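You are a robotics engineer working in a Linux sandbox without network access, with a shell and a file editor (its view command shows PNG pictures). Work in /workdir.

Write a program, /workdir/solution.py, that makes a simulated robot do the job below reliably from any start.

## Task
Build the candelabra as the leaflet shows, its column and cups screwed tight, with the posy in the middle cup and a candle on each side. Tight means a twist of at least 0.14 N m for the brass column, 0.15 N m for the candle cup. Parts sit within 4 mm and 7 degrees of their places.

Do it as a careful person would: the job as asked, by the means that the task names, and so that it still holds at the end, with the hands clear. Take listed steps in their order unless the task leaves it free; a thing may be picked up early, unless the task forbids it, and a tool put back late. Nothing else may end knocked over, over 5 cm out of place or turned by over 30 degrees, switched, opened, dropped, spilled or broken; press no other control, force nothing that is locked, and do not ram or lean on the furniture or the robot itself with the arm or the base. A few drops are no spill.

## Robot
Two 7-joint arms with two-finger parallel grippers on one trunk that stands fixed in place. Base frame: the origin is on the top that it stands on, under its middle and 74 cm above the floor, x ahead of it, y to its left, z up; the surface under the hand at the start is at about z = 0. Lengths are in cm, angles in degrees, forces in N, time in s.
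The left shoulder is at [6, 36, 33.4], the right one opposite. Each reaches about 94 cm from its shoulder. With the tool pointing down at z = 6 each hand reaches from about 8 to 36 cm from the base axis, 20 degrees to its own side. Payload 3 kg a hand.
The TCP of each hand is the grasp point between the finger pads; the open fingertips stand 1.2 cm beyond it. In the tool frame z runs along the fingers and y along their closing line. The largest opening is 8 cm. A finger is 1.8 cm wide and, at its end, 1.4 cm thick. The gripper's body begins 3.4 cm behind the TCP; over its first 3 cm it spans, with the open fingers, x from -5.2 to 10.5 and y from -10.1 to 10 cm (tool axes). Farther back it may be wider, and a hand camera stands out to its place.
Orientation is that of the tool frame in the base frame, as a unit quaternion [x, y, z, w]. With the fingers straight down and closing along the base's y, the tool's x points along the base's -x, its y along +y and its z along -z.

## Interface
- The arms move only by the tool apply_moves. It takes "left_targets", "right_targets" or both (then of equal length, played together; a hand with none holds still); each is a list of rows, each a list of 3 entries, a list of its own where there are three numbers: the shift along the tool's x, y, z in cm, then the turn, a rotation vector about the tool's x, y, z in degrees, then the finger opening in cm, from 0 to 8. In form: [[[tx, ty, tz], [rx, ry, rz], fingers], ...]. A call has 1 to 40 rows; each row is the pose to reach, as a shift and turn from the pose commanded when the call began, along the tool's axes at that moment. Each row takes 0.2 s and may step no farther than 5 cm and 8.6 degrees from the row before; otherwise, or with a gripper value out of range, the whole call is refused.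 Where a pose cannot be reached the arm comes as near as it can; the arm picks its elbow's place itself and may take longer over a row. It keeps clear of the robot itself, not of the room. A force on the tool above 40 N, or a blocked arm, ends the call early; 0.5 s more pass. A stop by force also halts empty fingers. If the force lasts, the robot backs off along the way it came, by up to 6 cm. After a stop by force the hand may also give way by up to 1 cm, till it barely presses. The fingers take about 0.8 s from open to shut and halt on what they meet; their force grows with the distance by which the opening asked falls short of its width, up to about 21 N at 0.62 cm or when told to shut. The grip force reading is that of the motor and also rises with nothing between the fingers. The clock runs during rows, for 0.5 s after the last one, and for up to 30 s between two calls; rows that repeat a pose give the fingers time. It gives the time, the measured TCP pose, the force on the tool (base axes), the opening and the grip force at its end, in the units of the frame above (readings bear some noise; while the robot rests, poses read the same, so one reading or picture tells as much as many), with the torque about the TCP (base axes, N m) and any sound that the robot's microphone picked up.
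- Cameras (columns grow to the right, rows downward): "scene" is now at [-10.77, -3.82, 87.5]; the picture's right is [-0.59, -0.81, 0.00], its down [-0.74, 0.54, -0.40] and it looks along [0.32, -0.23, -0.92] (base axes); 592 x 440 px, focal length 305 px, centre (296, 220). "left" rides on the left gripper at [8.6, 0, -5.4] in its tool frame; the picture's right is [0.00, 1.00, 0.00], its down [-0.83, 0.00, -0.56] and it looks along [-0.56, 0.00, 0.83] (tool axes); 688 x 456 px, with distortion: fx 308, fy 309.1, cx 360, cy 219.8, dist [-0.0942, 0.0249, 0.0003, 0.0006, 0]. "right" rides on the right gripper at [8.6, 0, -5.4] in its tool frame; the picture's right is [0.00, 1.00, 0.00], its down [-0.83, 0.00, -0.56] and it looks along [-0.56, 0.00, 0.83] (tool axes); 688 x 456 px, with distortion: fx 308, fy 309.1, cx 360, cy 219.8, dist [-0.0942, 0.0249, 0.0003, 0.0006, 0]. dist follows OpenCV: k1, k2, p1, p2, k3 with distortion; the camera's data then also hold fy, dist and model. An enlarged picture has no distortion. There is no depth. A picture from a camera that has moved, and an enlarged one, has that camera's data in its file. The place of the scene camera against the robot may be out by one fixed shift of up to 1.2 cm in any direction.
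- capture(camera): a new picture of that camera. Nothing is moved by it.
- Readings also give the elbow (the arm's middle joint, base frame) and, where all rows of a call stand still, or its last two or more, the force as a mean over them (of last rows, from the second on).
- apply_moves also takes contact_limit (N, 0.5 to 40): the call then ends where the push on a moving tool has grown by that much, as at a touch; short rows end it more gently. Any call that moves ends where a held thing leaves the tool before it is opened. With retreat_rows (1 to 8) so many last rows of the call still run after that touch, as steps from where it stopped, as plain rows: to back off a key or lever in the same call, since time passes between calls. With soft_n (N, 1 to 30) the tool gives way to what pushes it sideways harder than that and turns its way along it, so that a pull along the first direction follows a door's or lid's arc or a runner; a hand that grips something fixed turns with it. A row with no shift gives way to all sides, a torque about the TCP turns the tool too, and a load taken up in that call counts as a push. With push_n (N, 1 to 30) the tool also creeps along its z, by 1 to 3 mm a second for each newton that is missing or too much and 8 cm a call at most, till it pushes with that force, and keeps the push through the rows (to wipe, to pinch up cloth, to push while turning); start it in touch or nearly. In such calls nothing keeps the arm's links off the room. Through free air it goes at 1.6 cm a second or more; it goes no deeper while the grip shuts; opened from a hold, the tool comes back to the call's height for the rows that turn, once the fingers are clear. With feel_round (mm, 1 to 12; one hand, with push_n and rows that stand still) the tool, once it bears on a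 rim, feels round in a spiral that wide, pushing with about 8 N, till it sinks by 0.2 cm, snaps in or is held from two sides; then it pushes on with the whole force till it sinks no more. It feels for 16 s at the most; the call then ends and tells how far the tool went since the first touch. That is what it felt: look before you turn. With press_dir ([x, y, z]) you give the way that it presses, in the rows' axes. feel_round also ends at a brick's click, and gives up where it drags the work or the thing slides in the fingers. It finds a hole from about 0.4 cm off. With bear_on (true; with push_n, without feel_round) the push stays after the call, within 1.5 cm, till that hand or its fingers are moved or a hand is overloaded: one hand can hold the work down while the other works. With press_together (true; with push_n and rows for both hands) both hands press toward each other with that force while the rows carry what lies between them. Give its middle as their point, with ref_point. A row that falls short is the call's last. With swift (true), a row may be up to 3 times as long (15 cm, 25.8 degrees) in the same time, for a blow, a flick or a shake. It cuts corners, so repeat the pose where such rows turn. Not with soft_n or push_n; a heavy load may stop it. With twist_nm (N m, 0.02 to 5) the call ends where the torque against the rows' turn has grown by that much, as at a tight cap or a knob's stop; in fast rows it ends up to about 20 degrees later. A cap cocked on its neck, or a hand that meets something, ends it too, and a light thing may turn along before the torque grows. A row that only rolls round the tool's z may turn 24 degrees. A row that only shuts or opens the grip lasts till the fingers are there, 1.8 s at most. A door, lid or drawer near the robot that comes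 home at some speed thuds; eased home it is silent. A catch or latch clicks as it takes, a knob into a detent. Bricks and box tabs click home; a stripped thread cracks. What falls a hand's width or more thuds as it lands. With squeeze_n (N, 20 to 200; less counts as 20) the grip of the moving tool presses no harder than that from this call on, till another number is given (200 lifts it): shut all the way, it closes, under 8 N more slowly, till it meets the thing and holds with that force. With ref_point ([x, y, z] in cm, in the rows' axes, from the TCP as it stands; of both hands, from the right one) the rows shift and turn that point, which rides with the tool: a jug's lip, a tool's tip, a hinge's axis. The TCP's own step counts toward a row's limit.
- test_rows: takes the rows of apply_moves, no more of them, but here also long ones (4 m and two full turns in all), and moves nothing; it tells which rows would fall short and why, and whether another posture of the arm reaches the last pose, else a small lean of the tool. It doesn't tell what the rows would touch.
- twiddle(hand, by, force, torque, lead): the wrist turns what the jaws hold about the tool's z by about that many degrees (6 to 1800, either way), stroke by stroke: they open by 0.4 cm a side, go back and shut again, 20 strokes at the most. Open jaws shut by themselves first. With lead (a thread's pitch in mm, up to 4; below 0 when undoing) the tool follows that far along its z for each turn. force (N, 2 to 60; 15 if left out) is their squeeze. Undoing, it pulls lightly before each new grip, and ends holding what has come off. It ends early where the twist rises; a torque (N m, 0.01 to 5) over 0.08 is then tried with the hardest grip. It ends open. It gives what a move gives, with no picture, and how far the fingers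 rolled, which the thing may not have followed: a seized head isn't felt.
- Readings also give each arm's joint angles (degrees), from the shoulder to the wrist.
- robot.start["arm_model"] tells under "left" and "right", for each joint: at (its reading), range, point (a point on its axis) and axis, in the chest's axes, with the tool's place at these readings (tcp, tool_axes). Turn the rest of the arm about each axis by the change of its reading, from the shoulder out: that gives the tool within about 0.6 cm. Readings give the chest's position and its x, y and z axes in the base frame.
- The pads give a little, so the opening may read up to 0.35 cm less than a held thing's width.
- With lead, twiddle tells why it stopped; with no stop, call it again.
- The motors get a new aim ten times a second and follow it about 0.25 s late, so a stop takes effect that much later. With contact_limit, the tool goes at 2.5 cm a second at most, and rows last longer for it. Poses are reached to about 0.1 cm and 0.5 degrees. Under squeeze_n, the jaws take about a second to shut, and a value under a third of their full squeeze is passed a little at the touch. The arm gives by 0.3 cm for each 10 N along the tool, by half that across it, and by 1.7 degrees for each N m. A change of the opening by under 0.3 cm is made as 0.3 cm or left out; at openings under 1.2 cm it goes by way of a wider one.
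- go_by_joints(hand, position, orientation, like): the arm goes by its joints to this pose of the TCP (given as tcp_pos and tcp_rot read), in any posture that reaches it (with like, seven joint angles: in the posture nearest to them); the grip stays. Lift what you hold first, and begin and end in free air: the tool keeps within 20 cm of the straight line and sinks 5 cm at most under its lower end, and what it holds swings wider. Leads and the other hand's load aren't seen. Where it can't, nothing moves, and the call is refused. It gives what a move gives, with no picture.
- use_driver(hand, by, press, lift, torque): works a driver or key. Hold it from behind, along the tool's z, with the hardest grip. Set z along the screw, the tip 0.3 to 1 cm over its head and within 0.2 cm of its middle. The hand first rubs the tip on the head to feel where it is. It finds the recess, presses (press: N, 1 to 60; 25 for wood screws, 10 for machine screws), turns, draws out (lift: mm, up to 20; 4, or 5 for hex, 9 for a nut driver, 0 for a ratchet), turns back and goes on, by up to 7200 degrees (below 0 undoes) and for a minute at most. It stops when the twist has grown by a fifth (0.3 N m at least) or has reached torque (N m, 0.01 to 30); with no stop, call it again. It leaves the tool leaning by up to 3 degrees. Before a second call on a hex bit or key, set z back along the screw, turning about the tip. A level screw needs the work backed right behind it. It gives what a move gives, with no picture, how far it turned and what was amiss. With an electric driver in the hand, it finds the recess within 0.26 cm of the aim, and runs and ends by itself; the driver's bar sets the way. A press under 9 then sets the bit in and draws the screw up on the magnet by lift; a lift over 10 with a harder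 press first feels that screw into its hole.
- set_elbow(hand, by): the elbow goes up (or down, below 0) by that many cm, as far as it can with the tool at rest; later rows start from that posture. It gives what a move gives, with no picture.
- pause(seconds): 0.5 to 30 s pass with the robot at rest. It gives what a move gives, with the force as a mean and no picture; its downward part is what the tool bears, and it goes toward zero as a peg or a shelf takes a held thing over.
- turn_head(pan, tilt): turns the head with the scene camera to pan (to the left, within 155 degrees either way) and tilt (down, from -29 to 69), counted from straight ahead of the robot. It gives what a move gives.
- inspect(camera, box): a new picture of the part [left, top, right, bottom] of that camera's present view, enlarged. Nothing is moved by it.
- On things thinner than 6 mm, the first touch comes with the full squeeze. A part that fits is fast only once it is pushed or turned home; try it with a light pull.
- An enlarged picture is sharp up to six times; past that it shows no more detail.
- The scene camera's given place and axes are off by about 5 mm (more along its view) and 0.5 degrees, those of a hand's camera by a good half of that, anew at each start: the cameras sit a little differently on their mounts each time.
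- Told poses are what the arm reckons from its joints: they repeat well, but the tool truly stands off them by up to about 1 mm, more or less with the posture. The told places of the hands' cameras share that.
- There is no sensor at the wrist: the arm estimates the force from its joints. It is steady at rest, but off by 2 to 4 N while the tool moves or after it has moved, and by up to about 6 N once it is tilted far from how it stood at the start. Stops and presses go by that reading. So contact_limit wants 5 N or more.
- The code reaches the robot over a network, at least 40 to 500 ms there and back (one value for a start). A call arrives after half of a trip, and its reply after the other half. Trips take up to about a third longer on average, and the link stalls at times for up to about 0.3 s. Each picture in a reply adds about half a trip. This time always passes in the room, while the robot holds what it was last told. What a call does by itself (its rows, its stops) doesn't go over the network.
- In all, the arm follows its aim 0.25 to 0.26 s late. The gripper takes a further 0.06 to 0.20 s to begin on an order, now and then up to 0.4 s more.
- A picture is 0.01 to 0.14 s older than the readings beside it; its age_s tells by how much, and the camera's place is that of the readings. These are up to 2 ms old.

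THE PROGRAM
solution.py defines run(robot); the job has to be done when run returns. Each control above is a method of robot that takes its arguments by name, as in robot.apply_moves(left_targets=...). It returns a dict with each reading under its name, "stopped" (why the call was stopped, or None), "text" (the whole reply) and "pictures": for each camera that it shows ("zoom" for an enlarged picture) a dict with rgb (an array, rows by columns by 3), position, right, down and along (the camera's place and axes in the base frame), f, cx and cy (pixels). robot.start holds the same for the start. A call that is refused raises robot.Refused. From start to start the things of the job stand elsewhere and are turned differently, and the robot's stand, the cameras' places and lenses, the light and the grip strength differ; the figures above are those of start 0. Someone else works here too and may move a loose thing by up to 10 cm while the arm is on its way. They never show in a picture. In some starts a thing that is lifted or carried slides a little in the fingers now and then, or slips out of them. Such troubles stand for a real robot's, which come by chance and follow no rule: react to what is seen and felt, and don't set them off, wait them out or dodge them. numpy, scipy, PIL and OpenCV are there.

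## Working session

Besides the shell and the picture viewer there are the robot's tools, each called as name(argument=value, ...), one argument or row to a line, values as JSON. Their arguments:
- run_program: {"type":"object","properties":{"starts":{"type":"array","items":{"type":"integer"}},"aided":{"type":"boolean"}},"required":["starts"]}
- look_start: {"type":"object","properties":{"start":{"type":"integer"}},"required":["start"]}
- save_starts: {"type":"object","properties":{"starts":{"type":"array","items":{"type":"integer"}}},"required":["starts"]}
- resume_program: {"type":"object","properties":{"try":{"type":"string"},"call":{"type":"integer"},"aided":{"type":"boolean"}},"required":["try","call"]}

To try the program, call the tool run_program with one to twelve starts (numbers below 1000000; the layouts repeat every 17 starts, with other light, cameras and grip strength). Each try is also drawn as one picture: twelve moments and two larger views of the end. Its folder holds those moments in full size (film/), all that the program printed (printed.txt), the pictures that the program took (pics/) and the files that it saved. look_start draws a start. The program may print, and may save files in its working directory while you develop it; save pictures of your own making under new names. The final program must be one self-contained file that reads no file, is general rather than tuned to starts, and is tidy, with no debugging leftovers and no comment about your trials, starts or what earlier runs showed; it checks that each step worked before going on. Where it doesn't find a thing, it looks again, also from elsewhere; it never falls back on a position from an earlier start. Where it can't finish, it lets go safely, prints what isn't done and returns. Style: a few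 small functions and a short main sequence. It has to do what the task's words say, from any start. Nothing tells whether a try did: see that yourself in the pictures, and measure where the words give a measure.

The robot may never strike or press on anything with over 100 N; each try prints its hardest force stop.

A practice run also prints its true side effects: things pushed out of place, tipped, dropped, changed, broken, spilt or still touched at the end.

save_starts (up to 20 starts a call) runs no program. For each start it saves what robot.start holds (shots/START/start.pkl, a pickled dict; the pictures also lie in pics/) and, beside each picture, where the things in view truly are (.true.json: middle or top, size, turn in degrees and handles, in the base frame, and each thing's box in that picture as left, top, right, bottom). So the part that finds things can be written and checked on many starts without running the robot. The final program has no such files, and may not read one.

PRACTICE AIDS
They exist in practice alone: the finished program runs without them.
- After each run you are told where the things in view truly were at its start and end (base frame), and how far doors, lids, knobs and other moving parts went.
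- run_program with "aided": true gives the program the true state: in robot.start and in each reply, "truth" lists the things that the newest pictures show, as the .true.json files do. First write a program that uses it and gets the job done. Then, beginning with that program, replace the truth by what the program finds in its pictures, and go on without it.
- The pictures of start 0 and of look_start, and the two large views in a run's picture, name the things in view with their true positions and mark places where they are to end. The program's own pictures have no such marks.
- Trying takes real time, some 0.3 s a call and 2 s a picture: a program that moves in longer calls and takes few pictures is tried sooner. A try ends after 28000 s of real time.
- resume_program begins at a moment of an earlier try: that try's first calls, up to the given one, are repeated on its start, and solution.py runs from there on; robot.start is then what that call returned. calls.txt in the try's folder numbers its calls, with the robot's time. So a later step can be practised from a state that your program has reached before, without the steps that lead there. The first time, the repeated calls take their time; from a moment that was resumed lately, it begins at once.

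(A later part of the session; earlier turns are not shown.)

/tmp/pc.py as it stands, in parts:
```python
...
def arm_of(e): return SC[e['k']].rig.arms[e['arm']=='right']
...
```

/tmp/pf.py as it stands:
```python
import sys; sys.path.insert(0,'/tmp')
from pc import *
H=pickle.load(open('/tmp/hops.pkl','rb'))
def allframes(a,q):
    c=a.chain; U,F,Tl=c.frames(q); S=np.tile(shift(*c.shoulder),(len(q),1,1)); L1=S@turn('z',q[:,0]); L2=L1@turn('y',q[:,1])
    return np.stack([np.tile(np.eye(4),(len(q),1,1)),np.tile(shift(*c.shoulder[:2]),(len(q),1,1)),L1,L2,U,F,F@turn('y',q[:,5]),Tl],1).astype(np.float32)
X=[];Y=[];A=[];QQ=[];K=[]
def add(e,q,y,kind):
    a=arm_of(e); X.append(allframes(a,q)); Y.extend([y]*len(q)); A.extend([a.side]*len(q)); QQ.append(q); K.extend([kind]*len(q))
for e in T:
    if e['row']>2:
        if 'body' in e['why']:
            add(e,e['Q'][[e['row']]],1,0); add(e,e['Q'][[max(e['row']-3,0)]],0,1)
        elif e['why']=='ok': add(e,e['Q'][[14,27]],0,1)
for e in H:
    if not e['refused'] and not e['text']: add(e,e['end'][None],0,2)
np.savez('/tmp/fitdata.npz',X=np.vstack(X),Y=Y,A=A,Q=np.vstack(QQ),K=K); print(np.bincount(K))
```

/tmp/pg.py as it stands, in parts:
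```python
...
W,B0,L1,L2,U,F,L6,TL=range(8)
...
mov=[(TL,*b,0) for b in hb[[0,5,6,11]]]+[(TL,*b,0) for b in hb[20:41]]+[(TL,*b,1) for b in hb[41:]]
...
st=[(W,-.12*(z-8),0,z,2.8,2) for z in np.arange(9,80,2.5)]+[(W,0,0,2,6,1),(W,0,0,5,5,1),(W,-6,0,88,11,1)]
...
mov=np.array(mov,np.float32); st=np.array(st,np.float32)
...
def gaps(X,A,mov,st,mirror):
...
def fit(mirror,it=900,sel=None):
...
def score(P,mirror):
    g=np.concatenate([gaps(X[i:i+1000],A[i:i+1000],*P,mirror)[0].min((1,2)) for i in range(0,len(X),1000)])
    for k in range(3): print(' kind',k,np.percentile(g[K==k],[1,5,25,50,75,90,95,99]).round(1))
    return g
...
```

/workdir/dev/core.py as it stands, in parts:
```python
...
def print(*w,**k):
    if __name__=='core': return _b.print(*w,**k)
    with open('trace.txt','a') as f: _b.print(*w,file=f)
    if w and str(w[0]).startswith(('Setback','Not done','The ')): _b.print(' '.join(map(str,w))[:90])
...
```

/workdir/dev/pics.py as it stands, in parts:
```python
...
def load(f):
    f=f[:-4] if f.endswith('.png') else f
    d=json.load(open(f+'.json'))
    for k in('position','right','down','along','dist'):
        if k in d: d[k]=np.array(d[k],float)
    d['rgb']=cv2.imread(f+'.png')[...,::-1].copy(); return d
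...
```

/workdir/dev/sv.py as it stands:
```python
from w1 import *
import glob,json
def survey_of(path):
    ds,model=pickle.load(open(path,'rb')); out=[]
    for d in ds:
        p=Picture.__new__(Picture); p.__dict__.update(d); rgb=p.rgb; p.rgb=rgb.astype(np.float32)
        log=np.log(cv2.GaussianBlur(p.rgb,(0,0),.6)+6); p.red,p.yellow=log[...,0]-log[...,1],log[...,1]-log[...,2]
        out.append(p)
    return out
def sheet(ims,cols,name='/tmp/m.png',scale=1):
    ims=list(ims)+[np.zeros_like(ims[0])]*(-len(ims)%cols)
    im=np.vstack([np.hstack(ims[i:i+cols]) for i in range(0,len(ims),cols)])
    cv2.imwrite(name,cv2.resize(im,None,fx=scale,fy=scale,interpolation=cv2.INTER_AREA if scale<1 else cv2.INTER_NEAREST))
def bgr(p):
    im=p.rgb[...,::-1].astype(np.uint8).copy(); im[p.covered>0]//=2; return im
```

View /tmp/m.png

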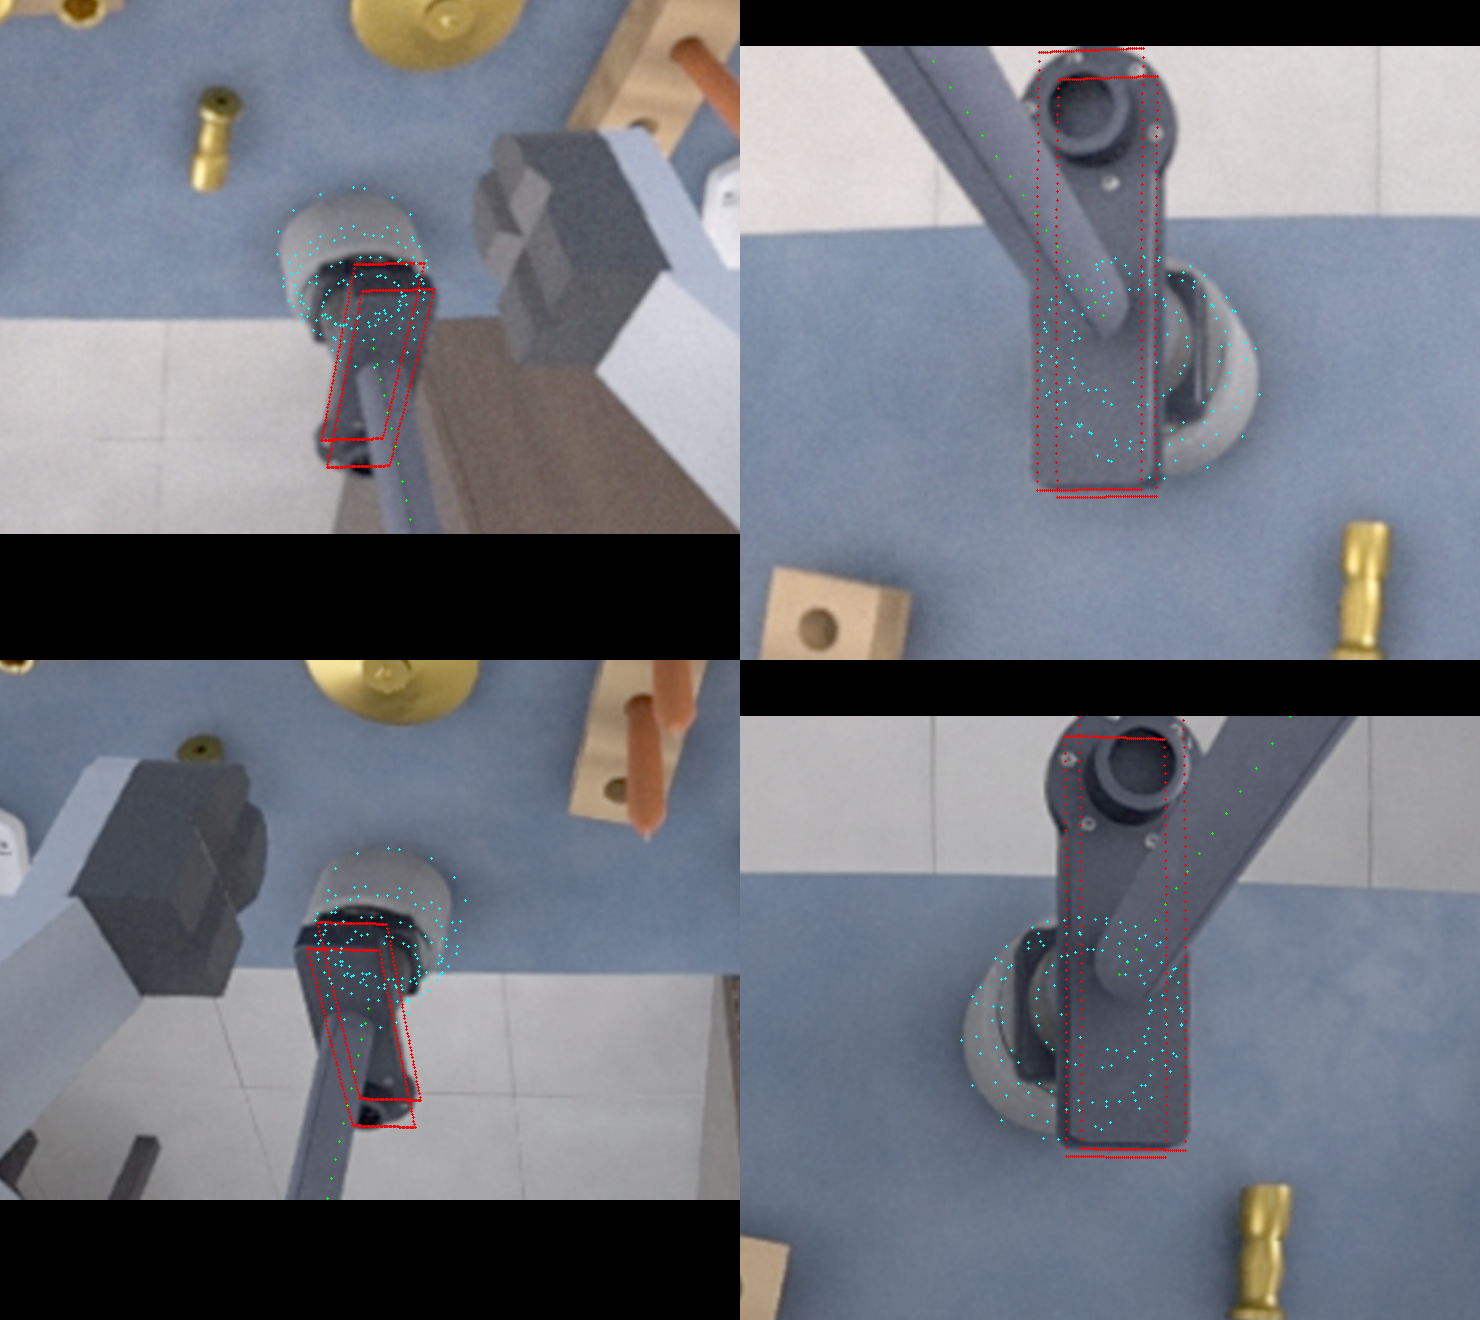

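```bash
cd /workdir && cat > /tmp/ph.py <<'E'
import sys; sys.path.insert(0,'/tmp')
import pg
from pg import *
P=fit(True,2500); g=score(P,True); pickle.dump(P,open('/tmp/P1.pkl','wb'))
G=np.concatenate([gaps(X[i:i+1000],A[i:i+1000],*P,True)[0].reshape(len(X[i:i+1000]),-1).argmin(1) for i in range(0,len(X),1000)])
mi,si=np.divmod(G,len(st)); nm='W B0 L1 L2 U F L6 TL'.split()
for name,B,B_0,idx in(('mov',P[0],mov,mi),('st',P[1],st,si)):
    for j,(b,b0) in enumerate(zip(B,B_0)):
        n=((idx==j)&(K==0)).sum()
        if n>4 and (b0[5]!=2 or j%4==0): print(nm[int(b[0])],b[1:5].round(1),n,end='; ')
    print()
from pc import arm_of
H=pickle.load(open('/tmp/hops.pkl','rb'))
exec(open('/tmp/pf.py').read().split("X=[];")[0].split("H=pickle")[1].split('\n',1)[1])
r=np.array([bool(e['refused']) for e in H]); out=[]
for e in H:
    a=arm_of(e); way=np.linspace(e['q'],e['goal'],9); gg=gaps(allframes(a,way),np.full(9,a.side),*P,True)[0].reshape(9,-1)
    out.append((gg[-1].min(),gg[2:].min(),gg[0].min(),*divmod(gg[-1].argmin(),len(st))))
out=np.array(out); miss=np.array([e['miss']>1.5 for e in H])
for name,g in(('goal',out[:,0]),('path',out[:,1])):
    print(name,' '.join('%g:%d/%d/%d'%(lo,(r&miss)[m].sum(),r[m].sum(),m.sum()) for lo,hi in zip([-9,0,.5,1,1.5,2,2.5,3,4,6],[0,.5,1,1.5,2,2.5,3,4,6,99]) for m in [(g>=lo)&(g<hi)]))
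for fr in range(4):
  for mf in(F,L6,TL):
    s=(st[out[:,4].astype(int),0]==fr)&(mov[out[:,3].astype(int),0]==mf); g=out[:,0]
    if s.sum()>20: print(nm[fr],nm[mf],' '.join('%g:%d/%d'%(lo,r[m].sum(),m.sum()) for lo,hi in zip([-9,0,1,1.5,2,3,4,6],[0,1,1.5,2,3,4,6,99]) for m in [s&(g>=lo)&(g<hi)]))
for e,o in zip(H,out):
    if e['refused'] and o[1]>4: print(e['arm'][0],e['q'].round().astype(int),e['goal'].round().astype(int),o[2].round(1),int(e['miss']),int(e['dq']))
E
./py /tmp/ph.py | cut -c1-1500 | head -50
```

```text
 kind 0 [-2.4 -1.5 -0.7 -0.3  0.   0.5  0.8  1.6]
 kind 1 [-1.4 -0.4  0.5  1.5  3.9  6.   7.3 10.2]
 kind 2 [ 0.2  0.9  3.   5.2  8.4 11.4 14.3 18. ]
TL [-0.3 -2.7  0.4  1.2] 83; TL [-0.3  2.7  0.4  1.3] 88; TL [ 0.  -8.2 -5.7  2.5] 110; TL [ 0.  -6.2 -5.7  2.5] 5; TL [ 0.   8.2 -5.7  2.5] 117; TL [ 0.  -7.6 -8.3  3. ] 67; TL [ 0.   7.6 -8.3  2.9] 65; TL [ 8.9 -0.7 -6.6  1.7] 47; TL [ 8.9  0.7 -6.6  1.8] 70; TL [-4.1 -1.  -5.4  1.4] 14; TL [-4.1  1.  -5.4  1.4] 11; TL [  0.2  -2.5 -14.3   4.6] 65; TL [  0.1   0.2 -19.1   4.9] 102; TL [  0.1  -0.1 -23.8   4.7] 52; L6 [-8.2 -0.2 -3.6  4.9] 71; L6 [-4.   0.3 -0.3  4.9] 5; L6 [-0.3 -3.  -0.1  5.6] 16; F [  0.6   3.9 -16.5   0.6] 7; F [-0.7  5.4  0.5  0.7] 5; F [-0.2  0.2  0.2  5.3] 18; F [ -0.5  -6.4 -15.8   3.7] 17; F [  0.4  -8.4 -10.1   2.4] 110; F [-1.3 -8.6  0.6  3.5] 38; 
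W [-2.3  0.  19.   1.9] 34; W [-4.2  0.  29.   1.9] 28; W [-6.2  0.  39.   1.9] 24; W [ 0.2 -0.1  2.3  5.8] 17; W [0.1 0.1 5.8 4.1] 18; B0 [ 0.  -0.6 11.4  9.8] 74; B0 [-8.8 -2.9  7.1  7.2] 77; B0 [-10.3   1.3   6.9   6.7] 126; B0 [-6.6  2.7  7.3  7.5] 55; B0 [-0.6 -0.9 18.1  7.3] 16; L1 [-0.9  0.8 -8.1  7. ] 15; L1 [-0.2  8.  -1.5  6.7] 274; L1 [-0.4 -7.6  0.5  6.6] 16; L1 [-0.4  4.9 -6.4  6.4] 56; L2 [0.4 4.7 4.7 6.7] 42; 
goal -9:119/170/180 0:16/38/67 0.5:6/31/88 1:5/27/101 1.5:8/16/91 2:4/15/78 2.5:0/2/119 3:0/0/206 4:0/0/351 6:0/0/727
path -9:131/184/241 0:14/38/95 0.5:4/30/102 1:5/25/123 1.5:3/11/125 2:1/11/108 2.5:0/0/134 3:0/0/222 4:0/0/324 6:0/0/534
W F -9:12/12 0:3/5 1:0/4 1.5:0/3 2:1/14 3:0/8 4:0/7 6:0/14
W L6 -9:11/11 0:1/11 1:0/2 1.5:0/3 2:0/8 3:0/4 4:0/8 6:0/13
W TL -9:19/23 0:2/27 1:1/18 1.5:1/21 2:0/34 3:0/39 4:0/51 6:0/59
B0 TL -9:58/63 0:17/42 1:5/30 1.5:1/29 2:1/48 3:0/51 4:0/78 6:0/143
L1 F -9:26/26 0:22/22 1:15/17 1.5:14/17 2:13/46 3:0/50 4:0/101 6:0/185
L1 L6 -9:9/10 0:1/4 1:0/3 1.5:0/4 2:0/12 3:0/13 4:0/28 6:0/65
L1 TL -9:32/32 0:13/34 1:3/21 1.5:0/13 2:1/29 3:0/28 4:0/53 6:0/102
L2 F -9:1/1 0:10/10 1:3/5 1.5:0/1 2:1/6 3:0/13 4:0/23 6:0/112
```

```bash
cd /workdir
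dev/lg 035_start12 150 0 3000 gap,tip,load,look,lowered,sight,support,on,stroke | cut -c1-150 | head -60; dev/lg 035_start12 120 0 3000 | grep -n stroke | awk 'NR>=11&&NR<=22 || NR>=30&&NR<=46' | cut -c1-120
```

```text
[ 2] left mount [-0.1 -0.2 0.55 0.11 -0.1 -0.05] 0.86
[ 4] right mount [0.1 0.14 0.57 0.03 0.06 0.15] 0.83
[ 63] survey 63.0 [('foot', 22.1, -3.3, 1.6, 0), ('branch', 40.9, -12.1, 3.5, 0), ('dish', 30.9, 26.8, 2.1, 0), ('dish', 23.8, 26.3, 2.1, 0), ('dish',
[ 63] site [22.1 -3.3] 150 stays 12
[ 63] MOVE column [11.4 10.7 1.4] right lean -52 z5.9 -> ('station', array([14.9, 13.5, 6.5])) cost 11.7 cpu 69
[ 101] MOVE column [11.5 10.8 1.4] right lean 120 z2.8 -> ('station', array([ 33.4, -35.1, 2.1])) cost 1.5 cpu 78
[ 122] refused right [ 65. 2. -11. 144. 76. 12. 26.] [ 66. -24. -37. 154. 103. -9. 14.] [ 90. -38. -0. 135. -0. 92. -45.] go_by_joints was refused: it
[ 126] refused right [ 54. -22. -25. 157. 91. -5. 29.] [ 63. -49. -57. 164. 129. -31. 4.] [ 90. -38. -0. 135. -0. 92. -45.] go_by_joints was refused: 
[ 138] MOVE column [ 34. -34.5 1.4] right lean -52 z5.9 -> ('station', array([14.9, 13.5, 6.5])) cost 11.7 cpu 85
[ 170] MOVE column [14.5 13.5 3.5] right lean 0 z6.0 -> 0.0 cost 5.0 cpu 88
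     90/-0.03 91/0.02 90/0.08 90/-0.01 90/0.0 90/0.01 90/0.01 90/-0.03 90/0.03 90/0.07 90/0.1 90/-0.01 90/0.01 12/0.08 15/-0.01 90/0.0 62/0.12 15/0.23
[ 342] MOVE branch [ 40.9 -12.1 3.5] right lean 15 z4.3 -> 0.0 cost 5.5 cpu 91
[ 376] MOVE dish [23.8 26.3 2.1] right lean -15 z1.0 -> 0.0 cost 5.5 cpu 97
[ 422] MOVE dish [37.8 27.2 2.1] right lean -15 z1.0 -> -8.8 cost 5.4 cpu 103
[ 459] MOVE dish [30.9 26.8 2.1] right lean -15 z1.0 -> 8.8 cost 5.3 cpu 109
[ 506] MOVE cup [28.4 7.9 1.7] left lean 0 z2.5 -> -8.8 cost 4.8 cpu 118
Setback: the cup is not where it was seen
[ 581] there dish 0.0 0.93
[ 581] there dish -8.8 0.92
[ 581] there dish 8.8 0.9
[ 581] survey 581.0 [('cup', 38.3, 20.2, 2.5, 0), ('cup', 24.3, 19.4, 2.5, 0), ('cup', 37.1, 6.0, 1.7, 0), ('candle', 26.4, -20.4, 6.8, 0), ('candle',
[ 581] MOVE cup [24.3 19.4 2.5] right lean 0 z2.5 -> -8.8 cost 4.9 cpu 138
     90/0.01 90/0.07 90/0.08 90/-0.07 90/0.04 90/0.01 90/0.0 90/0.0 90/-0.09 90/0.02 90/-0.01 50/0.02 15/0.01 90/0.07 90/0.0 90/-0.09 20/-0.02 15/0.17
[ 765] MOVE cup [37.1 6. 1.7] right lean 0 z2.5 -> 8.8 cost 5.0 cpu 146
     90/-0.02 90/-0.03 90/-0.01 90/-0.03 90/-0.01 90/0.01 90/-0.01 90/0.01 90/0.0 90/0.07 90/-0.02 90/-0.03 90/-0.02 90/0.02 90/0.29 15/0.33 15/-0.11 
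[ 1014] MOVE cup [38.3 20.2 2.5] right lean 0 z2.5 -> 0.0 cost 8.3 cpu 155
     90/-0.07 90/-0.07 90/-0.02 90/-0.02 90/0.02 90/-0.01 90/-0.01 90/0.07 90/0.0 90/-0.01 90/-0.02 90/0.01 90/0.01 90/-0.01 90/0.16 90/0.19 14/0.37 1
[ 1182] MOVE posy [ 21.3 -36.2 1.9] left lean -85 z3.9 -> 0.0 cost 10.0 cpu 159
[ 1201] refused left [-64. 47. -1. 75. 0. 74. 57.] [-60. 58. -23. 70. 15. 59. 109.] [ -2. -38. 0. 135. 0. 92. -45.] go_by_joints was refused: it found
[ 1211] refused right [ -2. -38. 0. 135. 0. 92. -45.] [-46. -38. 0. 135. 0. 92. -45.] [-57. 64. -28. 70. 24. 56. 106.] go_by_joints was refused: it fo
[ 1214] refused right [-23. -40. -17. 135. -9. 93. -34.] [-90. -38. 0. 135. 0. 92. -45.] [-57. 64. -28. 70. 24. 56. 106.] go_by_joints was refused: it
[ 1237] MOVE candle [ 26.4 -20.4 6.8] left lean -40 z9.6 -> -8.8 cost 4.7 cpu 165
[ 1270] MOVE candle [ 19.8 -19.1 6.8] left lean -40 z9.6 -> 8.8 cost 5.2 cpu 167
[ 1312] felt [-0.05 -0.02 2.63] None
[ 1376] there posy 0.0 0.61
[ 1376] there candle -8.8 0.77
[ 1376] there candle 8.8 0.81
[ 1376] survey 1376.4 []
The candelabra is built.
```

```bash
cd /workdir && cat src/d_see.py | sed -n 1,241p | grep -v '^\s*$' | sed -n '95,225p'
```

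```text
    lines = pixels[:, None] + offsets[..., None] * normals[:, None]
    along = normals[:, None, ::-1] * [1, -1]
    across = 0.8 * normals[:, None]
    change = sum(sample(picture.rgb, lines + t * along + across) - sample(picture.rgb, lines + t * along - across)
                 for t in (-1.5, 0, 1.5)) / 3
    return norm(change) / (sample(picture.rgb, lines).mean(-1) + 40)
def align(views, spread, reach):
    """The change of some parameters that lays model edges on picture edges, and the share of them that fit.
    views: (picture, pixels, normals, pixels per cm, d(offset along the normal) / d(parameter)).
    spread: how far each parameter may be out. reach: how far (cm) the edges are searched.
    """
    t = np.linspace(-reach, reach, 81)
    strength = np.vstack([edge_strength(picture, u, n, scale[:, None] * t) for picture, u, n, scale, _ in views])
    J = np.vstack([slope / scale[:, None] for _, _, _, scale, slope in views]) * spread
    pixel = 1 / np.concatenate([view[3] for view in views])
    rows, worth = np.arange(len(J)), strength / (strength + 0.15)
    worth = worth - worth.mean(1, keepdims=True)
    x, random = np.zeros(len(spread)), np.random.default_rng(0)
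    for width in (1.0, 0.5, 0.25, 0.12):
        smooth = ndimage.gaussian_filter1d(worth, 2.5 * width, axis=1)
        tries = np.vstack([x, x + width * random.uniform(-2, 2, (500, len(x)))])
        score = smooth[rows, np.round((tries @ J.T / reach + 1) * 40).astype(int).clip(0, 80)].mean(1)
        x = tries[np.argmax(score - 0.002 * (tries ** 2).sum(1))]
    for width in (3.0, 2.0, 1.5):
        gate = width * np.maximum(pixel, 0.015)
        k = np.argmax(strength * np.exp(-0.5 * ((t - (J @ x)[:, None]) / gate[:, None]) ** 2), axis=1).clip(3, 77)
        for _ in range(2):
            k = k + np.argmax(strength[rows[:, None], k[:, None] + [-1, 0, 1]], axis=1) - 1
        a, b, c = strength[rows[:, None], k[:, None] + [-1, 0, 1]].T
        found = t[k] + (t[1] - t[0]) * (0.5 * (a - c) / np.minimum(a - 2 * b + c, -1e-6)).clip(-1, 1)
        for _ in range(3):
            weight = ramp(b, 0.04, 0.25) / (1 + (2 * (found - J @ x) / gate) ** 2) ** 2 / (2 * gate) ** 2
            x = np.linalg.solve((J.T * weight) @ J + np.eye(len(x)), (J.T * weight) @ found)
    return x * spread, np.mean((abs(found - J @ x) < gate) & (b > 0.08))
def linearise(picture, points, normals, moved, count):
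    """One entry of align's views; moved(x) gives the points after the parameters changed by x."""
    u = picture.project(points)
    slope = [((picture.project(moved(0.01 * e)) - u) * normals).sum(1) / 0.01 for e in np.eye(count)]
    return picture, u, normals, picture.focal[0] / picture.depth(points), np.column_stack(slope)
def refine(shape, pose, pictures, spread, axes=np.eye(4), reach=0.9):
    """Fit the shape's pose to the pictures' edges. spread: likely error along and about the given axes."""
    quality = 0.0
    for share in (1.0, 0.4):
        views = []
        for picture in pictures:
            points, normals = edges_of(shape, pose, picture)
            if len(points) > 15:
                views.append(linearise(picture, points, normals, lambda x: carry(jog(shape, pose, axes, x), points), 6))
        if not views:
            return pose, 0.0
        x, quality = align(views, share * np.array(spread, float), share * reach)
        pose = jog(shape, pose, axes, x) @ pose
    return pose, quality
def jog(shape, pose, axes, x):
    """The motion for a nudge along and about the given axes, laid through the shape's middle."""
    pivot = axes.copy()
    pivot[:3, 3] = (pose @ shift(z=shape.body[:, 2].mean()))[:3, 3]
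    return pivot @ nudge(x) @ inv(pivot)
def search(shape, pose, pictures, spread, axes=np.eye(4)):
    """Like refine, but while the fit is poor it is tried again from poses round about."""
    best = refine(shape, pose, pictures, spread, axes)
    for _ in range(24):
        if best[1] < 0.62:
            start = jog(shape, pose, axes, RANDOM.uniform(-1, 1, 6) * spread * [4, 4, 3, 2, 3, 3]) @ pose
            best = max(best, refine(shape, start, pictures, spread, axes), key=lambda fit: fit[1])
    return best
MOUNT = shift(8.6, 0, -5.4) @ turn('y', -34.2) @ turn('z', 90)
def finger_pieces(gap):
    """Convex pieces, in the tool frame, that cover the fingers."""
    def slab(z, x, inner, outer, s):
        return [(a, s * (gap / 2 + y), z) for a in (-x, x) for y in (inner, outer)]
    return [np.array(slab(*a, s) + slab(*b, s)) for s in (-1, 1) for a, b in (
        ((1.3, 0.98, -0.1, 1.5), (-0.7, 0.98, -0.1, 1.6)), ((-0.5, 1.0, 0.7, 1.7), (-3.6, 1.2, 0.5, 2.8)))]
def pad_edges(gap):
    """Lines in the tool frame where the dark finger pads end: (point, direction along the line)."""
    t = np.linspace(0, 1, 14)[:, None]
    lines = [((0.88, 0.93, -0.5), (0.88, 0.93, 0.8)), ((-0.7, 0.81, -0.59), (0.7, 0.81, -0.59)),
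             ((0.88, 0.15, 0.95), (0.88, 0.8, 0.95)), ((-0.88, 0.15, -0.59), (-0.88, 0.7, -0.59))]
    ends = np.array([(np.array(line) + (0, gap / 2, 0)) * (1, s, 1) for line in lines for s in (-1, 1)])
    return np.vstack([a + t * (b - a) for a, b in ends]), np.repeat(ends[:, 1] - ends[:, 0], len(t), axis=0)
def true_mount(pictures, gap):
    """Where a hand camera really sits in the tool frame, from its pictures of the finger pads."""
    points, directions = pad_edges(gap)
    dark = np.array([(x, s * (gap / 2 + y), z) for s in (-1, 1) for y in (0.15, 0.7)
                     for x, z in ((0.88, 0.7), (0.88, 0.1), (0.6, -0.59), (-0.5, -0.59))])
    light = np.array([(x, s * (gap / 2 + y), z) for s in (-1, 1) for x, y, z in (
        (0.88, 1.15, 0.7), (0.88, 1.15, 0.1), (0.88, 1.15, -0.5), (0.5, 1.0, -0.8), (-0.5, 1.0, -0.8))])
    steps = np.array(list(itertools.product(*[np.arange(-r, r, 0.06) for r in (0.9, 0.9, 1.4)])))
    first = pictures[0]
    first.pose = MOUNT
    grey, moves = np.log(first.rgb.mean(2) + 10), steps[:, None] @ MOUNT[:3, :3].T
    score = sum(sign * lookup(grey, first.project(p - moves)).mean(1) for sign, p in ((1, light), (-1, dark)))
    mount, quality = MOUNT @ shift(*steps[np.argmax(score - 0.01 * norm(steps))]), 0.0
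    for reach in (0.3, 0.1):
        views = []
        for picture in pictures:
            picture.pose = mount
            u = picture.project(points)
            seen = picture.shows(u)
            normals = unit((picture.project(points + 0.01 * directions) - u)[:, ::-1] * [1, -1])
            views.append(linearise(picture, points[seen], normals[seen],
                                   lambda x: carry(mount @ inv(nudge(x)) @ inv(mount), points[seen]), 6))
        x, quality = align(views, np.array([reach / 3] * 3 + [0.25] * 3), reach)
        mount = mount @ nudge(x)
    return mount, quality
```

```bash
cd /workdir && for k in 13 0 12; do echo == $k; dev/lg 035_start$k 135 0 4000 tip,sight,on,there | grep -A70 -m1 -E "MOVE (posy|candle)" | grep -vE "refused|^ +[0-9]+/" | cut -c1-125 | head -$([ $k = 13 ] && echo 42 || echo 22); done
```

```text
== 13
[ 1339] MOVE posy [ 6.1 -16.8 1.9] left lean 75 z3.9 -> 0.0 cost 6.2 cpu 200
[ 1350] look posy [ 6.1 -16.94 1.94] moved [-0.01 -0.18 0. ] 0.8deg q 0.93 x 1.00 err [0.1 0.16 0.04]
[ 1355] gap 1.96 2.1
[ 1373] support cup [27.45 -1.25 15.63] moved [ 0.02 -0.11 0.08] 0.6deg q 0.96 x 0.00 err [ 0.05 -0.05 0.13]
[ 1373] load posy [23.05 6.54 22.76] moved [-0.39 -0.32 -1.09] 7.7deg q 0.60 x 1.96 err [-0.45 -0.26 -0.94]
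[ 1380] lowered 1.14 [-1.3 -2.5 -3.1] row 18 (left hand): touch
[ 1381] lowered 1.14 [-1.2 -2.7 -3. ] row 4 (left hand): touch
[ 1388] felt [-0.36 -0.13 -1.16] row 2 (left hand): it sank and bears again, or is held from two sides
[ 1390] MOVE candle [ 37.6 -19.2 6.8] right lean 40 z9.6 -> -8.8 cost 4.8 cpu 208
[ 1406] look candle [ 37.55 -19.15 6.7 ] moved [-0.09 0.01 -0.1 ] 0.0deg q 0.50 x 0.96 err [-0.15 -0.05 -0.4 ]
[ 1411] gap 2.02 2.1
[ 1419] support cup [21.38 5.11 15.56] moved [-0.25 -0.49 0.01] 0.4deg q 0.89 x 0.00 err [0.08 0.01 0.06]
[ 1419] load candle [21.41 9.41 25.02] moved [-0.22 -0.19 -0.13] 2.1deg q 0.63 x 1.96 err [-0.19 -0.19 1.62]
[ 1426] lowered 0.98 [-1.6 1.3 1.3] row 21 (right hand): touch
[ 1428] lowered 0.98 [-2.6 1.5 1.1] row 4 (right hand): touch
[ 1445] felt [0.4 0.11 0.68] None
[ 1449] support cup [22.56 3.85 15.9 ] moved [ 1.32 -1.38 0.35] 0.9deg q 0.14 x 0.00 err [3.26 1.55 0.4 ]
Setback: the cup is not where it was seen
[ 1507] survey 1507.2 [('candle', 31.3, -19.0, 6.8, 0)]
[ 1507] MOVE candle [ 37.6 -19.2 6.7] right lean 40 z9.6 -> -8.8 cost 7.9 cpu 218
[ 1523] support cup [19.45 3.09 14.96] moved [ 0.23 1.02 -0.59] 5.9deg q 0.65 x 0.00 err [ 0.15 -0.01 -0.14]
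[ 1523] load candle [18.77 5.04 25.03] moved [-0.35 -0.76 0.01] 8.9deg q 0.47 x 1.96 err [-0.13 -0.16 2.03]
[ 1533] lowered -0.28 [-0.4 1.3 1. ] None
 >> apply_moves heard: thud
Setback: the candle is not in its place
[ 1585] survey 1585.0 [('candle', 11.9, 3.4, 1.0, 90), ('candle', 31.4, -19.2, 6.8, 0)]
[ 1585] MOVE candle [ 31.4 -19.2 6.8] right lean 40 z9.6 -> -8.8 cost 4.7 cpu 232
[ 1601] look candle [ 31.52 -19.04 6.89] moved [0.14 0.14 0.07] 0.0deg q 0.52 x 0.97 err [ 0.02 0.06 -0.21]
[ 1607] gap 2.02 2.1
[ 1614] support cup [19.04 -3.69 15.52] moved [ 0.06 -0.16 -0.03] 1.5deg q 0.97 x 0.00 err [0.14 0.01 0.02]
[ 1614] load candle [19.01 0.51 25.25] moved [0.03 0.04 0.1 ] 1.0deg q 0.83 x 2.02 err [ 0.11 0.11 -0.15]
[ 1622] lowered -0.12 [-1.5 0.8 1.3] row 30 (right hand): touch
[ 1625] MOVE candle [11.9 3.4 1. ] left lean 100 z7.5 -> ('station', array([20. , 12.5, 2. ])) cost 16.2 cpu 238
[ 1651] look candle [11.76 3.54 1.03] moved [-0.13 0.1 0.03] 0.5deg q 0.80 x 0.83 err [-1.14 -0.26 -0.07]
[ 1657] gap 1.99 2.1
Setback: no clear way for the left arm
Setback: no clear way for the left arm
[ 1658] MOVE candle [11.8 3.5 1. ] left lean 100 z7.5 -> ('station', array([20. , 12.5, 2. ])) cost 8.5 cpu 306
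The hands could not be cleared: no clear way for the left arm
Not done: a candle is not in place; a cup was not felt to get tight; a cup was not felt to get tight
== 0
[ 2040] MOVE posy [ 20.9 -58.1 1.9] right lean 62 z3.9 -> 0.0 cost 8.1 cpu 248
[ 2061] look posy [ 20.75 -58. 1.94] moved [-0.11 0.12 -0. ] 0.6deg q 1.00 x 1.00 err [ 0.15 -0.2 0.04]
[ 2068] gap 2.02 2.1
[ 2084] support cup [42.82 2.74 15.39] moved [-0.17 0.24 -0.16] 0.4deg q 0.86 x 0.00 err [-0.18 0.34 -0.11]
[ 2084] load posy [34.99 -1.5 23.85] moved [0. 0. 0.] 0.0deg q 0.00 x 2.02 err [-0.21 0.3 0.05]
[ 2096] lowered 0.01 [-3.7 -1.9 1.7] row 30 (right hand): touch
[ 2099] MOVE candle [ 31.3 -45.8 6.8] right lean 40 z9.6 -> -8.8 cost 4.7 cpu 253
[ 2113] look candle [ 31.08 -45.87 6.94] moved [-0.23 -0.09 0.13] 0.0deg q 0.44 x 0.92 err [ 0.08 0.03 -0.16]
[ 2121] gap 2.03 2.1
[ 2133] support cup [35.38 -1.7 15.52] moved [-0.4 0.38 -0.03] 0.6deg q 0.96 x 0.00 err [-0.02 0.3 0.02]
[ 2133] load candle [35.8 2.02 25.27] moved [0.02 0.09 0.12] 1.4deg q 0.89 x 2.03 err [-0. 0.42 -0.03]
[ 2145] lowered -0.08 [-4.2 -1. 2.2] row 29 (right hand): touch
[ 2149] MOVE candle [ 25.1 -48.6 6.8] right lean 40 z9.6 -> 8.8 cost 4.8 cpu 255
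[ 2161] look candle [ 24.81 -48.52 6.66] moved [-0.29 0.11 -0.15] 0.0deg q 0.43 x 0.97 err [ 0.11 0.08 -0.44]
[ 2168] gap 2.03 2.1
[ 2182] support cup [50.54 7.03 15.49] moved [-0.52 0.39 -0.06] 0.3deg q 0.65 x 0.00 err [-0.16 0.23 -0.01]
[ 2182] load candle [46.92 6.91 25.32] moved [-0.15 0.27 0.17] 2.1deg q 0.65 x 2.03 err [-0.18 0.41 -0.28]
[ 2194] lowered -0.17 [-2.6 -2.3 1.9] None
[ 2276] survey 2275.7 []
The candelabra is built.
== 12
[ 1182] MOVE posy [ 21.3 -36.2 1.9] left lean -85 z3.9 -> 0.0 cost 10.0 cpu 159
[ 1206] look posy [ 21.41 -35.91 1.93] moved [ 0.07 0.31 -0.01] 0.9deg q 1.00 x 1.00 err [0.01 0.09 0.03]
[ 1210] gap 1.98 2.1
[ 1226] support cup [22.16 -3.07 15.49] moved [ 0.05 -0. -0.06] 0.4deg q 0.89 x 0.00 err [ 0.06 0.03 -0.01]
[ 1226] load posy [22.12 -3.07 23.93] moved [ 0.01 -0. 0.08] 0.5deg q 0.86 x 1.96 err [0.02 0.03 0.13]
[ 1234] lowered -0.0 [-0.2 2.6 0.7] row 30 (left hand): touch
[ 1237] MOVE candle [ 26.4 -20.4 6.8] left lean -40 z9.6 -> -8.8 cost 4.7 cpu 165
[ 1248] look candle [ 26.4 -20.48 6.8 ] moved [-0.02 -0.11 -0. ] 0.0deg q 0.62 x 0.82 err [-0.2 0.02 -0.3 ]
[ 1253] gap 2.03 2.1
[ 1258] support cup [ 20.9 -11.78 15.5 ] moved [ 0.42 -0.33 -0.05] 0.8deg q 0.92 x 0.00 err [-0.1 0.02 -0. ]
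[ 1258] load candle [ 20.63 -15.5 25.22] moved [ 0.14 -0.05 0.07] 0.1deg q 0.88 x 2.03 err [ 0.03 -0. -0.18]
[ 1266] lowered -0.22 [ 0.4 -1.1 2.6] None
[ 1270] MOVE candle [ 19.8 -19.1 6.8] left lean -40 z9.6 -> 8.8 cost 5.2 cpu 167
[ 1273] look candle [ 19.66 -18.95 6.87] moved [-0.1 0.1 0.07] 0.0deg q 0.57 x 0.86 err [-0.24 0.15 -0.23]
[ 1279] gap 2.03 2.1
[ 1289] support cup [22.31 5.08 14.58] moved [ 0.03 -0.98 -0.97] 4.4deg q 0.45 x 0.00 err [-1.09 -0.52 -0.92]
[ 1289] load candle [22.53 10.07 25.17] moved [0.25 0.02 0.02] 0.2deg q 0.89 x 2.03 err [-0.07 -0.03 -0.13]
[ 1294] lowered 2.78 [ 0.6 -1.1 1.2] row 3 (left hand): touch
[ 1295] lowered 2.78 [ 0.4 -1. 0.7] row 3 (left hand): touch
[ 1312] felt [-0.05 -0.02 2.63] None
[ 1316] support cup [22.15 5.75 15.71] moved [-0.37 -0.28 0.16] 0.2deg q 0.84 x 0.00 err [0.05 0.05 0.21]
[ 1316] load candle [22.25 10.01 25.38] moved [-0.29 -0.06 0.21] 3.4deg q 0.92 x 2.01 err [-0.05 0.01 0.08]
```

```bash
cd /workdir && cat src/h_find.py | grep -v '^\s*$'; cat dev/svs.py | head -40
```

```text
CELL = 0.4
FINE = (np.arange(-6, 54, CELL), np.arange(-76, 76, CELL), np.arange(CELL / 2, 13, CELL))
COARSE = (np.arange(-4, 70.0), np.arange(-86, 87.0), np.arange(0.5, 28))
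def gather(pictures, maps, grid):
    """For each cell of the grid: the sum of the maps of the pictures that show it, and their number."""
    size = [len(axis) for axis in grid]
    total, count = np.zeros(size + [maps[0].shape[2]], np.float32), np.zeros(size, np.float32)
    for k, x in enumerate(grid[0]):
        cells = lattice([x], *grid[1:]).reshape(*size[1:], 3)
        for picture, image in zip(pictures, maps):
            u = picture.project(cells)
            shown = picture.shows(u)
            total[k] += sample(image, u).reshape(total[k].shape) * shown[..., None]
            count[k] += shown
    return total, count
def colour_hulls(pictures):
    """For each colour: how far the pictures agree that a cell of the fine grid has it."""
    colours = ['brass', 'wax', 'tape', 'wood', 'flower']
    maps = [(255 * np.dstack([picture.likeness(colour) for colour in colours])).astype(np.uint8) for picture in pictures]
    total, count = gather(pictures, maps, FINE)
    return {colour: (total[..., k] / 255 / np.maximum(count, 1.3)) ** 2 for k, colour in enumerate(colours)}
def cell_of(points):
    index = np.round((points - [axis[0] for axis in FINE]) / CELL).astype(int)
    return tuple(np.moveaxis(index.clip(0, [len(axis) - 1 for axis in FINE]), -1, 0))
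def guesses(shape, rest, hulls, count):
    """The poses of one kind of rest that best match the hull of the shape's colour: (score, pose)."""
    random, hull, pose = np.random.default_rng(0), hulls[shape.colour], shape.rested(*rest)
    body = carry(pose, shape.cloud)
    box = random.uniform(body.min(0) - 1.2, body.max(0) + 1.2, (8000, 3))
    beside = cKDTree(body[:, :2]).query(box[:, :2])[0] > 0.45
    shell = box[beside & (cKDTree(body).query(box)[0] < 1.1) & (box[:, 2] > rest[1] + 0.2)]
    heart = body[np.argmin(norm(body - body.mean(0)))]
    strong = np.argwhere(hull[:, :, cell_of(heart)[2]] > 0.3)
    spots = np.column_stack([FINE[0][strong[:, 0]], FINE[1][strong[:, 1]], np.zeros(len(strong))])
    spots = thinned(spots, 0.8 if len(spots) > 4000 else CELL / 2)
    upright = rest[0] % 180 == 0
    yaws = [0.0] if upright and shape.round else np.arange(0, 180 if upright else 360, 10 if shape.round else 4)
    turned = turn('z', yaws) @ shift(-heart[0], -heart[1])
    def mean(volume, points):
        points = random.permutation(points)[:100]
        return np.array([volume[cell_of(spots[:, None] + carry(T, points))].mean(1) for T in turned])
    score = mean(hull, body) - mean(hull, shell)
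    if shape is POSY:
        score *= 1 + 0.7 * mean(hulls['tape'], carry(pose, shape.body))
    found = []
    while len(found) < count and score.size and score.max() > 0.25:
        i, k = np.unravel_index(np.argmax(score), score.shape)
        found.append((score[i, k], shift(*spots[k]) @ turned[i] @ pose))
        score[:, norm(spots - spots[k]) < max(2, np.ptp(body[:, 0]) / 3)] = 0
    return found
def colour_share(thing, pictures):
    """The share of the thing's outline that has its colour. Of the posy, some of the tape has to show."""
    points, values = carry(thing.pose, thing.shape.body[::7]), [[0.0]]
    colour, weight = ('tape', 2.5) if thing.shape is POSY else (thing.shape.colour, 1.0)
    for picture in pictures:
        u, blooms = picture.project(points), picture.paint([carry(thing.pose, piece) for piece in thing.shape.blooms])
        values.append(lookup(picture.likeness(colour), u)[picture.shows(u) & (lookup(blooms, u) == 0)])
    return min(weight * np.concatenate(values).mean(), 1.0)
def unlikely(thing, rest, known):
    """A forfeit for a rest that doesn't agree with what lies under the thing, or that is rare."""
    under = [other.shape.height for other in known if other.shape in STANDS
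             and (abs(carry(inv(other.pose), thing.middle[None])) < other.shape.cloud.max(0))[0, :2].all()]
    agrees = 0 < rest[1] <= under[0] + 0.85 if under else rest[1] == 0
    return 0.2 * (not agrees) + 0.08 * (rest[0] == 180) + 0.2 * (thing.shape is DISH and rest[1] == 0.8)
def candidates(shape, count, hulls, pictures, known):
    """Things of the shape that may be there, fitted to the pictures: (merit, thing)."""
    rough = [(score - unlikely(Thing(shape, pose), rest, known), pose)
             for rest in shape.rests for score, pose in guesses(shape, rest, hulls, count + 3)]
    for score, pose in sorted(rough, key=lambda guess: -guess[0])[:3 + 3 * count]:
        pose, quality = refine(shape, pose, pictures, [0.3, 0.3, 0.05, 0, 0, 3])
        yield 0.7 * quality * colour_share(Thing(shape, pose), pictures) + 0.6 * score, Thing(shape, pose)
def find(wanted, hulls, pictures, known):
    """The wanted shapes, as far as they are seen clear of the known things."""
    fitted = [fit for shape in dict.fromkeys(wanted)
              for fit in candidates(shape, wanted.count(shape), hulls, pictures, known)]
    found, wanted = [], list(wanted)
    for merit, thing in sorted(fitted, key=lambda fit: -fit[0]):
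        thing.merit = merit  # DEV
        ALL.append(thing)  # DEV
        rivals = [other.cloud for other in known + found if other.shape.colour == thing.shape.colour]
        shared = rivals and np.mean(cKDTree(np.vstack(rivals)).query(thing.cloud[::5])[0] < 0.5) > 0.2
        if merit > (0.42 if thing.shape is POSY else 0.55) and thing.shape in wanted and not shared:
            found.append(thing)
            wanted.remove(thing.shape)
            hulls[thing.shape.colour][cell_of(thing.cloud)] = 0
    return found
def unexplained(picture, things):
    """The pixels that show neither the work top, the floor behind the robot, nor one of the things."""
    plain = picture.likeness('table')
    for thing in things:
        inside = cv2.dilate(picture.paint(thing.pieces), np.ones((7, 7))) > 0
        own = 1.0 if thing.shape is POSY else 1 - picture.likeness('flower')
        plain = np.maximum(plain, inside * own)
    behind = picture.on_level(lattice(*map(np.arange, plain.shape))[:, ::-1], 0)[:, 0] < -4
    return cv2.medianBlur(((plain < 0.4) & ~behind.reshape(plain.shape)).astype(np.uint8), 5).astype(np.float32)
def clutter_in(pictures, things):
    """Points of whatever else stands on the top: the cells that no picture sees through."""
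    plain, views = gather(pictures, [1 - unexplained(picture, things)[..., None] for picture in pictures], COARSE)
    free, cells = plain[..., 0] > 0.5, lattice(*COARSE)
    apart = cKDTree(np.vstack([thing.cloud for thing in things])).query(cells, distance_upper_bound=2)[0] > 1.2
    apart &= (norm(cells[:, :2] - [2, 0]) > 8) & (norm(abs(cells[:, :2]) - [6, 36]) > 13)
    solid = ~free & apart.reshape(free.shape) & (COARSE[2] < ceiling(~free[..., 0] & (views[..., 0] > 0))[..., None])
    solid[..., 0] &= ndimage.binary_opening(solid[..., 0] & (views[..., 0] > 0), np.ones((2, 2)))
    for level in range(1, solid.shape[2]):
        below = solid[..., level - 1]
        solid[..., level] &= (views[..., level] > 2) | below | ndimage.binary_dilation(below) & (views[..., level] > 0)
    lumps = ndimage.label(solid)[0]
    solid &= np.bincount(lumps.ravel())[lumps] > 8
    solid = np.maximum.accumulate(solid[..., ::-1], axis=2)[..., ::-1]
    return cells[(solid & ~ndimage.binary_erosion(solid)).ravel()]
def ceiling(footprints):
    """How high things can be: only the wide leaflets are tall, and they lean back from their front edges."""
    wide = ndimage.binary_opening(footprints, np.ones((15, 15)))
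    front = ndimage.minimum_filter1d(np.where(wide.any(0), wide.argmax(0), 99), 7)
    behind = np.arange(len(wide))[:, None] - front
    return np.where(behind < -6, 19, 2 * behind + 1.5)
ALL = []  # DEV
from sv import *
PATHS={int(p.split('start')[1].split('/')[0])%17:p for p in sorted(glob.glob('/workdir/runs/02[5678]_start*/survey.pkl'))}
def truth_of(k):
    "all things of layout k, merged over the survey's pictures"
    out=[]
    for p in survey_of(PATHS[k]):
        for t in p.truth or []:
            if not any(t['name']==o['name'] and norm(np.subtract(t['centre'],o['centre']))<.5 for o in out): out.append(t)
    return out
def balanced(k):
    ps=survey_of(PATHS[k]) if k in PATHS else survey_of(k)
    for p in ps:
        T=p.pose@inv(MOUNT)
        u=p.project(carry(T,np.array([(0.9,s*y,z) for s in(-1,1) for y,z in zip(np.linspace(5.25,5.9,20),np.linspace(-.8,-3,20))])))
        p.red=p.red-np.median(lookup(p.red,u)); p.yellow=p.yellow-np.median(lookup(p.yellow,u))
    return ps
NAMES={'candelabra foot':FOOT,'candelabra branch':BRANCH,'drip dish':DISH,'short dinner candle':CANDLE,'taped posy':POSY,'brass column':COLUMN,'candle cup':CUP}
SH={s.name:s for s in KIT+STANDS}
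def scene_of(k):
    th,C=pickle.load(open(f'/workdir/dev/scene{k}.pkl','rb')); return [Thing(SH[n],shift(z=POSY.rested(78)[2,3]-P[2,3])@P if n=='posy' and P[2,2]<.9 else P) for n,P in th],C
JET=cv2.applyColorMap(np.arange(256,dtype=np.uint8)[None],cv2.COLORMAP_JET)[0].tolist()
def topmap(things,C,sc=4,extra=()):
    im=np.zeros((80*sc,180*sc,3),np.uint8)
    for pts,r in [(C,sc//2)]+[(t.cloud,1) for t in things]:
        for p in pts[np.argsort(pts[:,2])]:
            c=JET[int(min(255,30+p[2]*8))]; u=(int((90-p[1])*sc),int((72-p[0])*sc))
            cv2.rectangle(im,(u[0]-r,u[1]-r),(u[0]+r-1,u[1]+r-1),c,-1)
    for x,y,r in [(0,0,4.6),(6,36,10),(6,-36,10)]+list(extra): cv2.circle(im,(int((90-y)*sc),int((72-x)*sc)),int(r*sc),(255,255,255),1)
    return im
```

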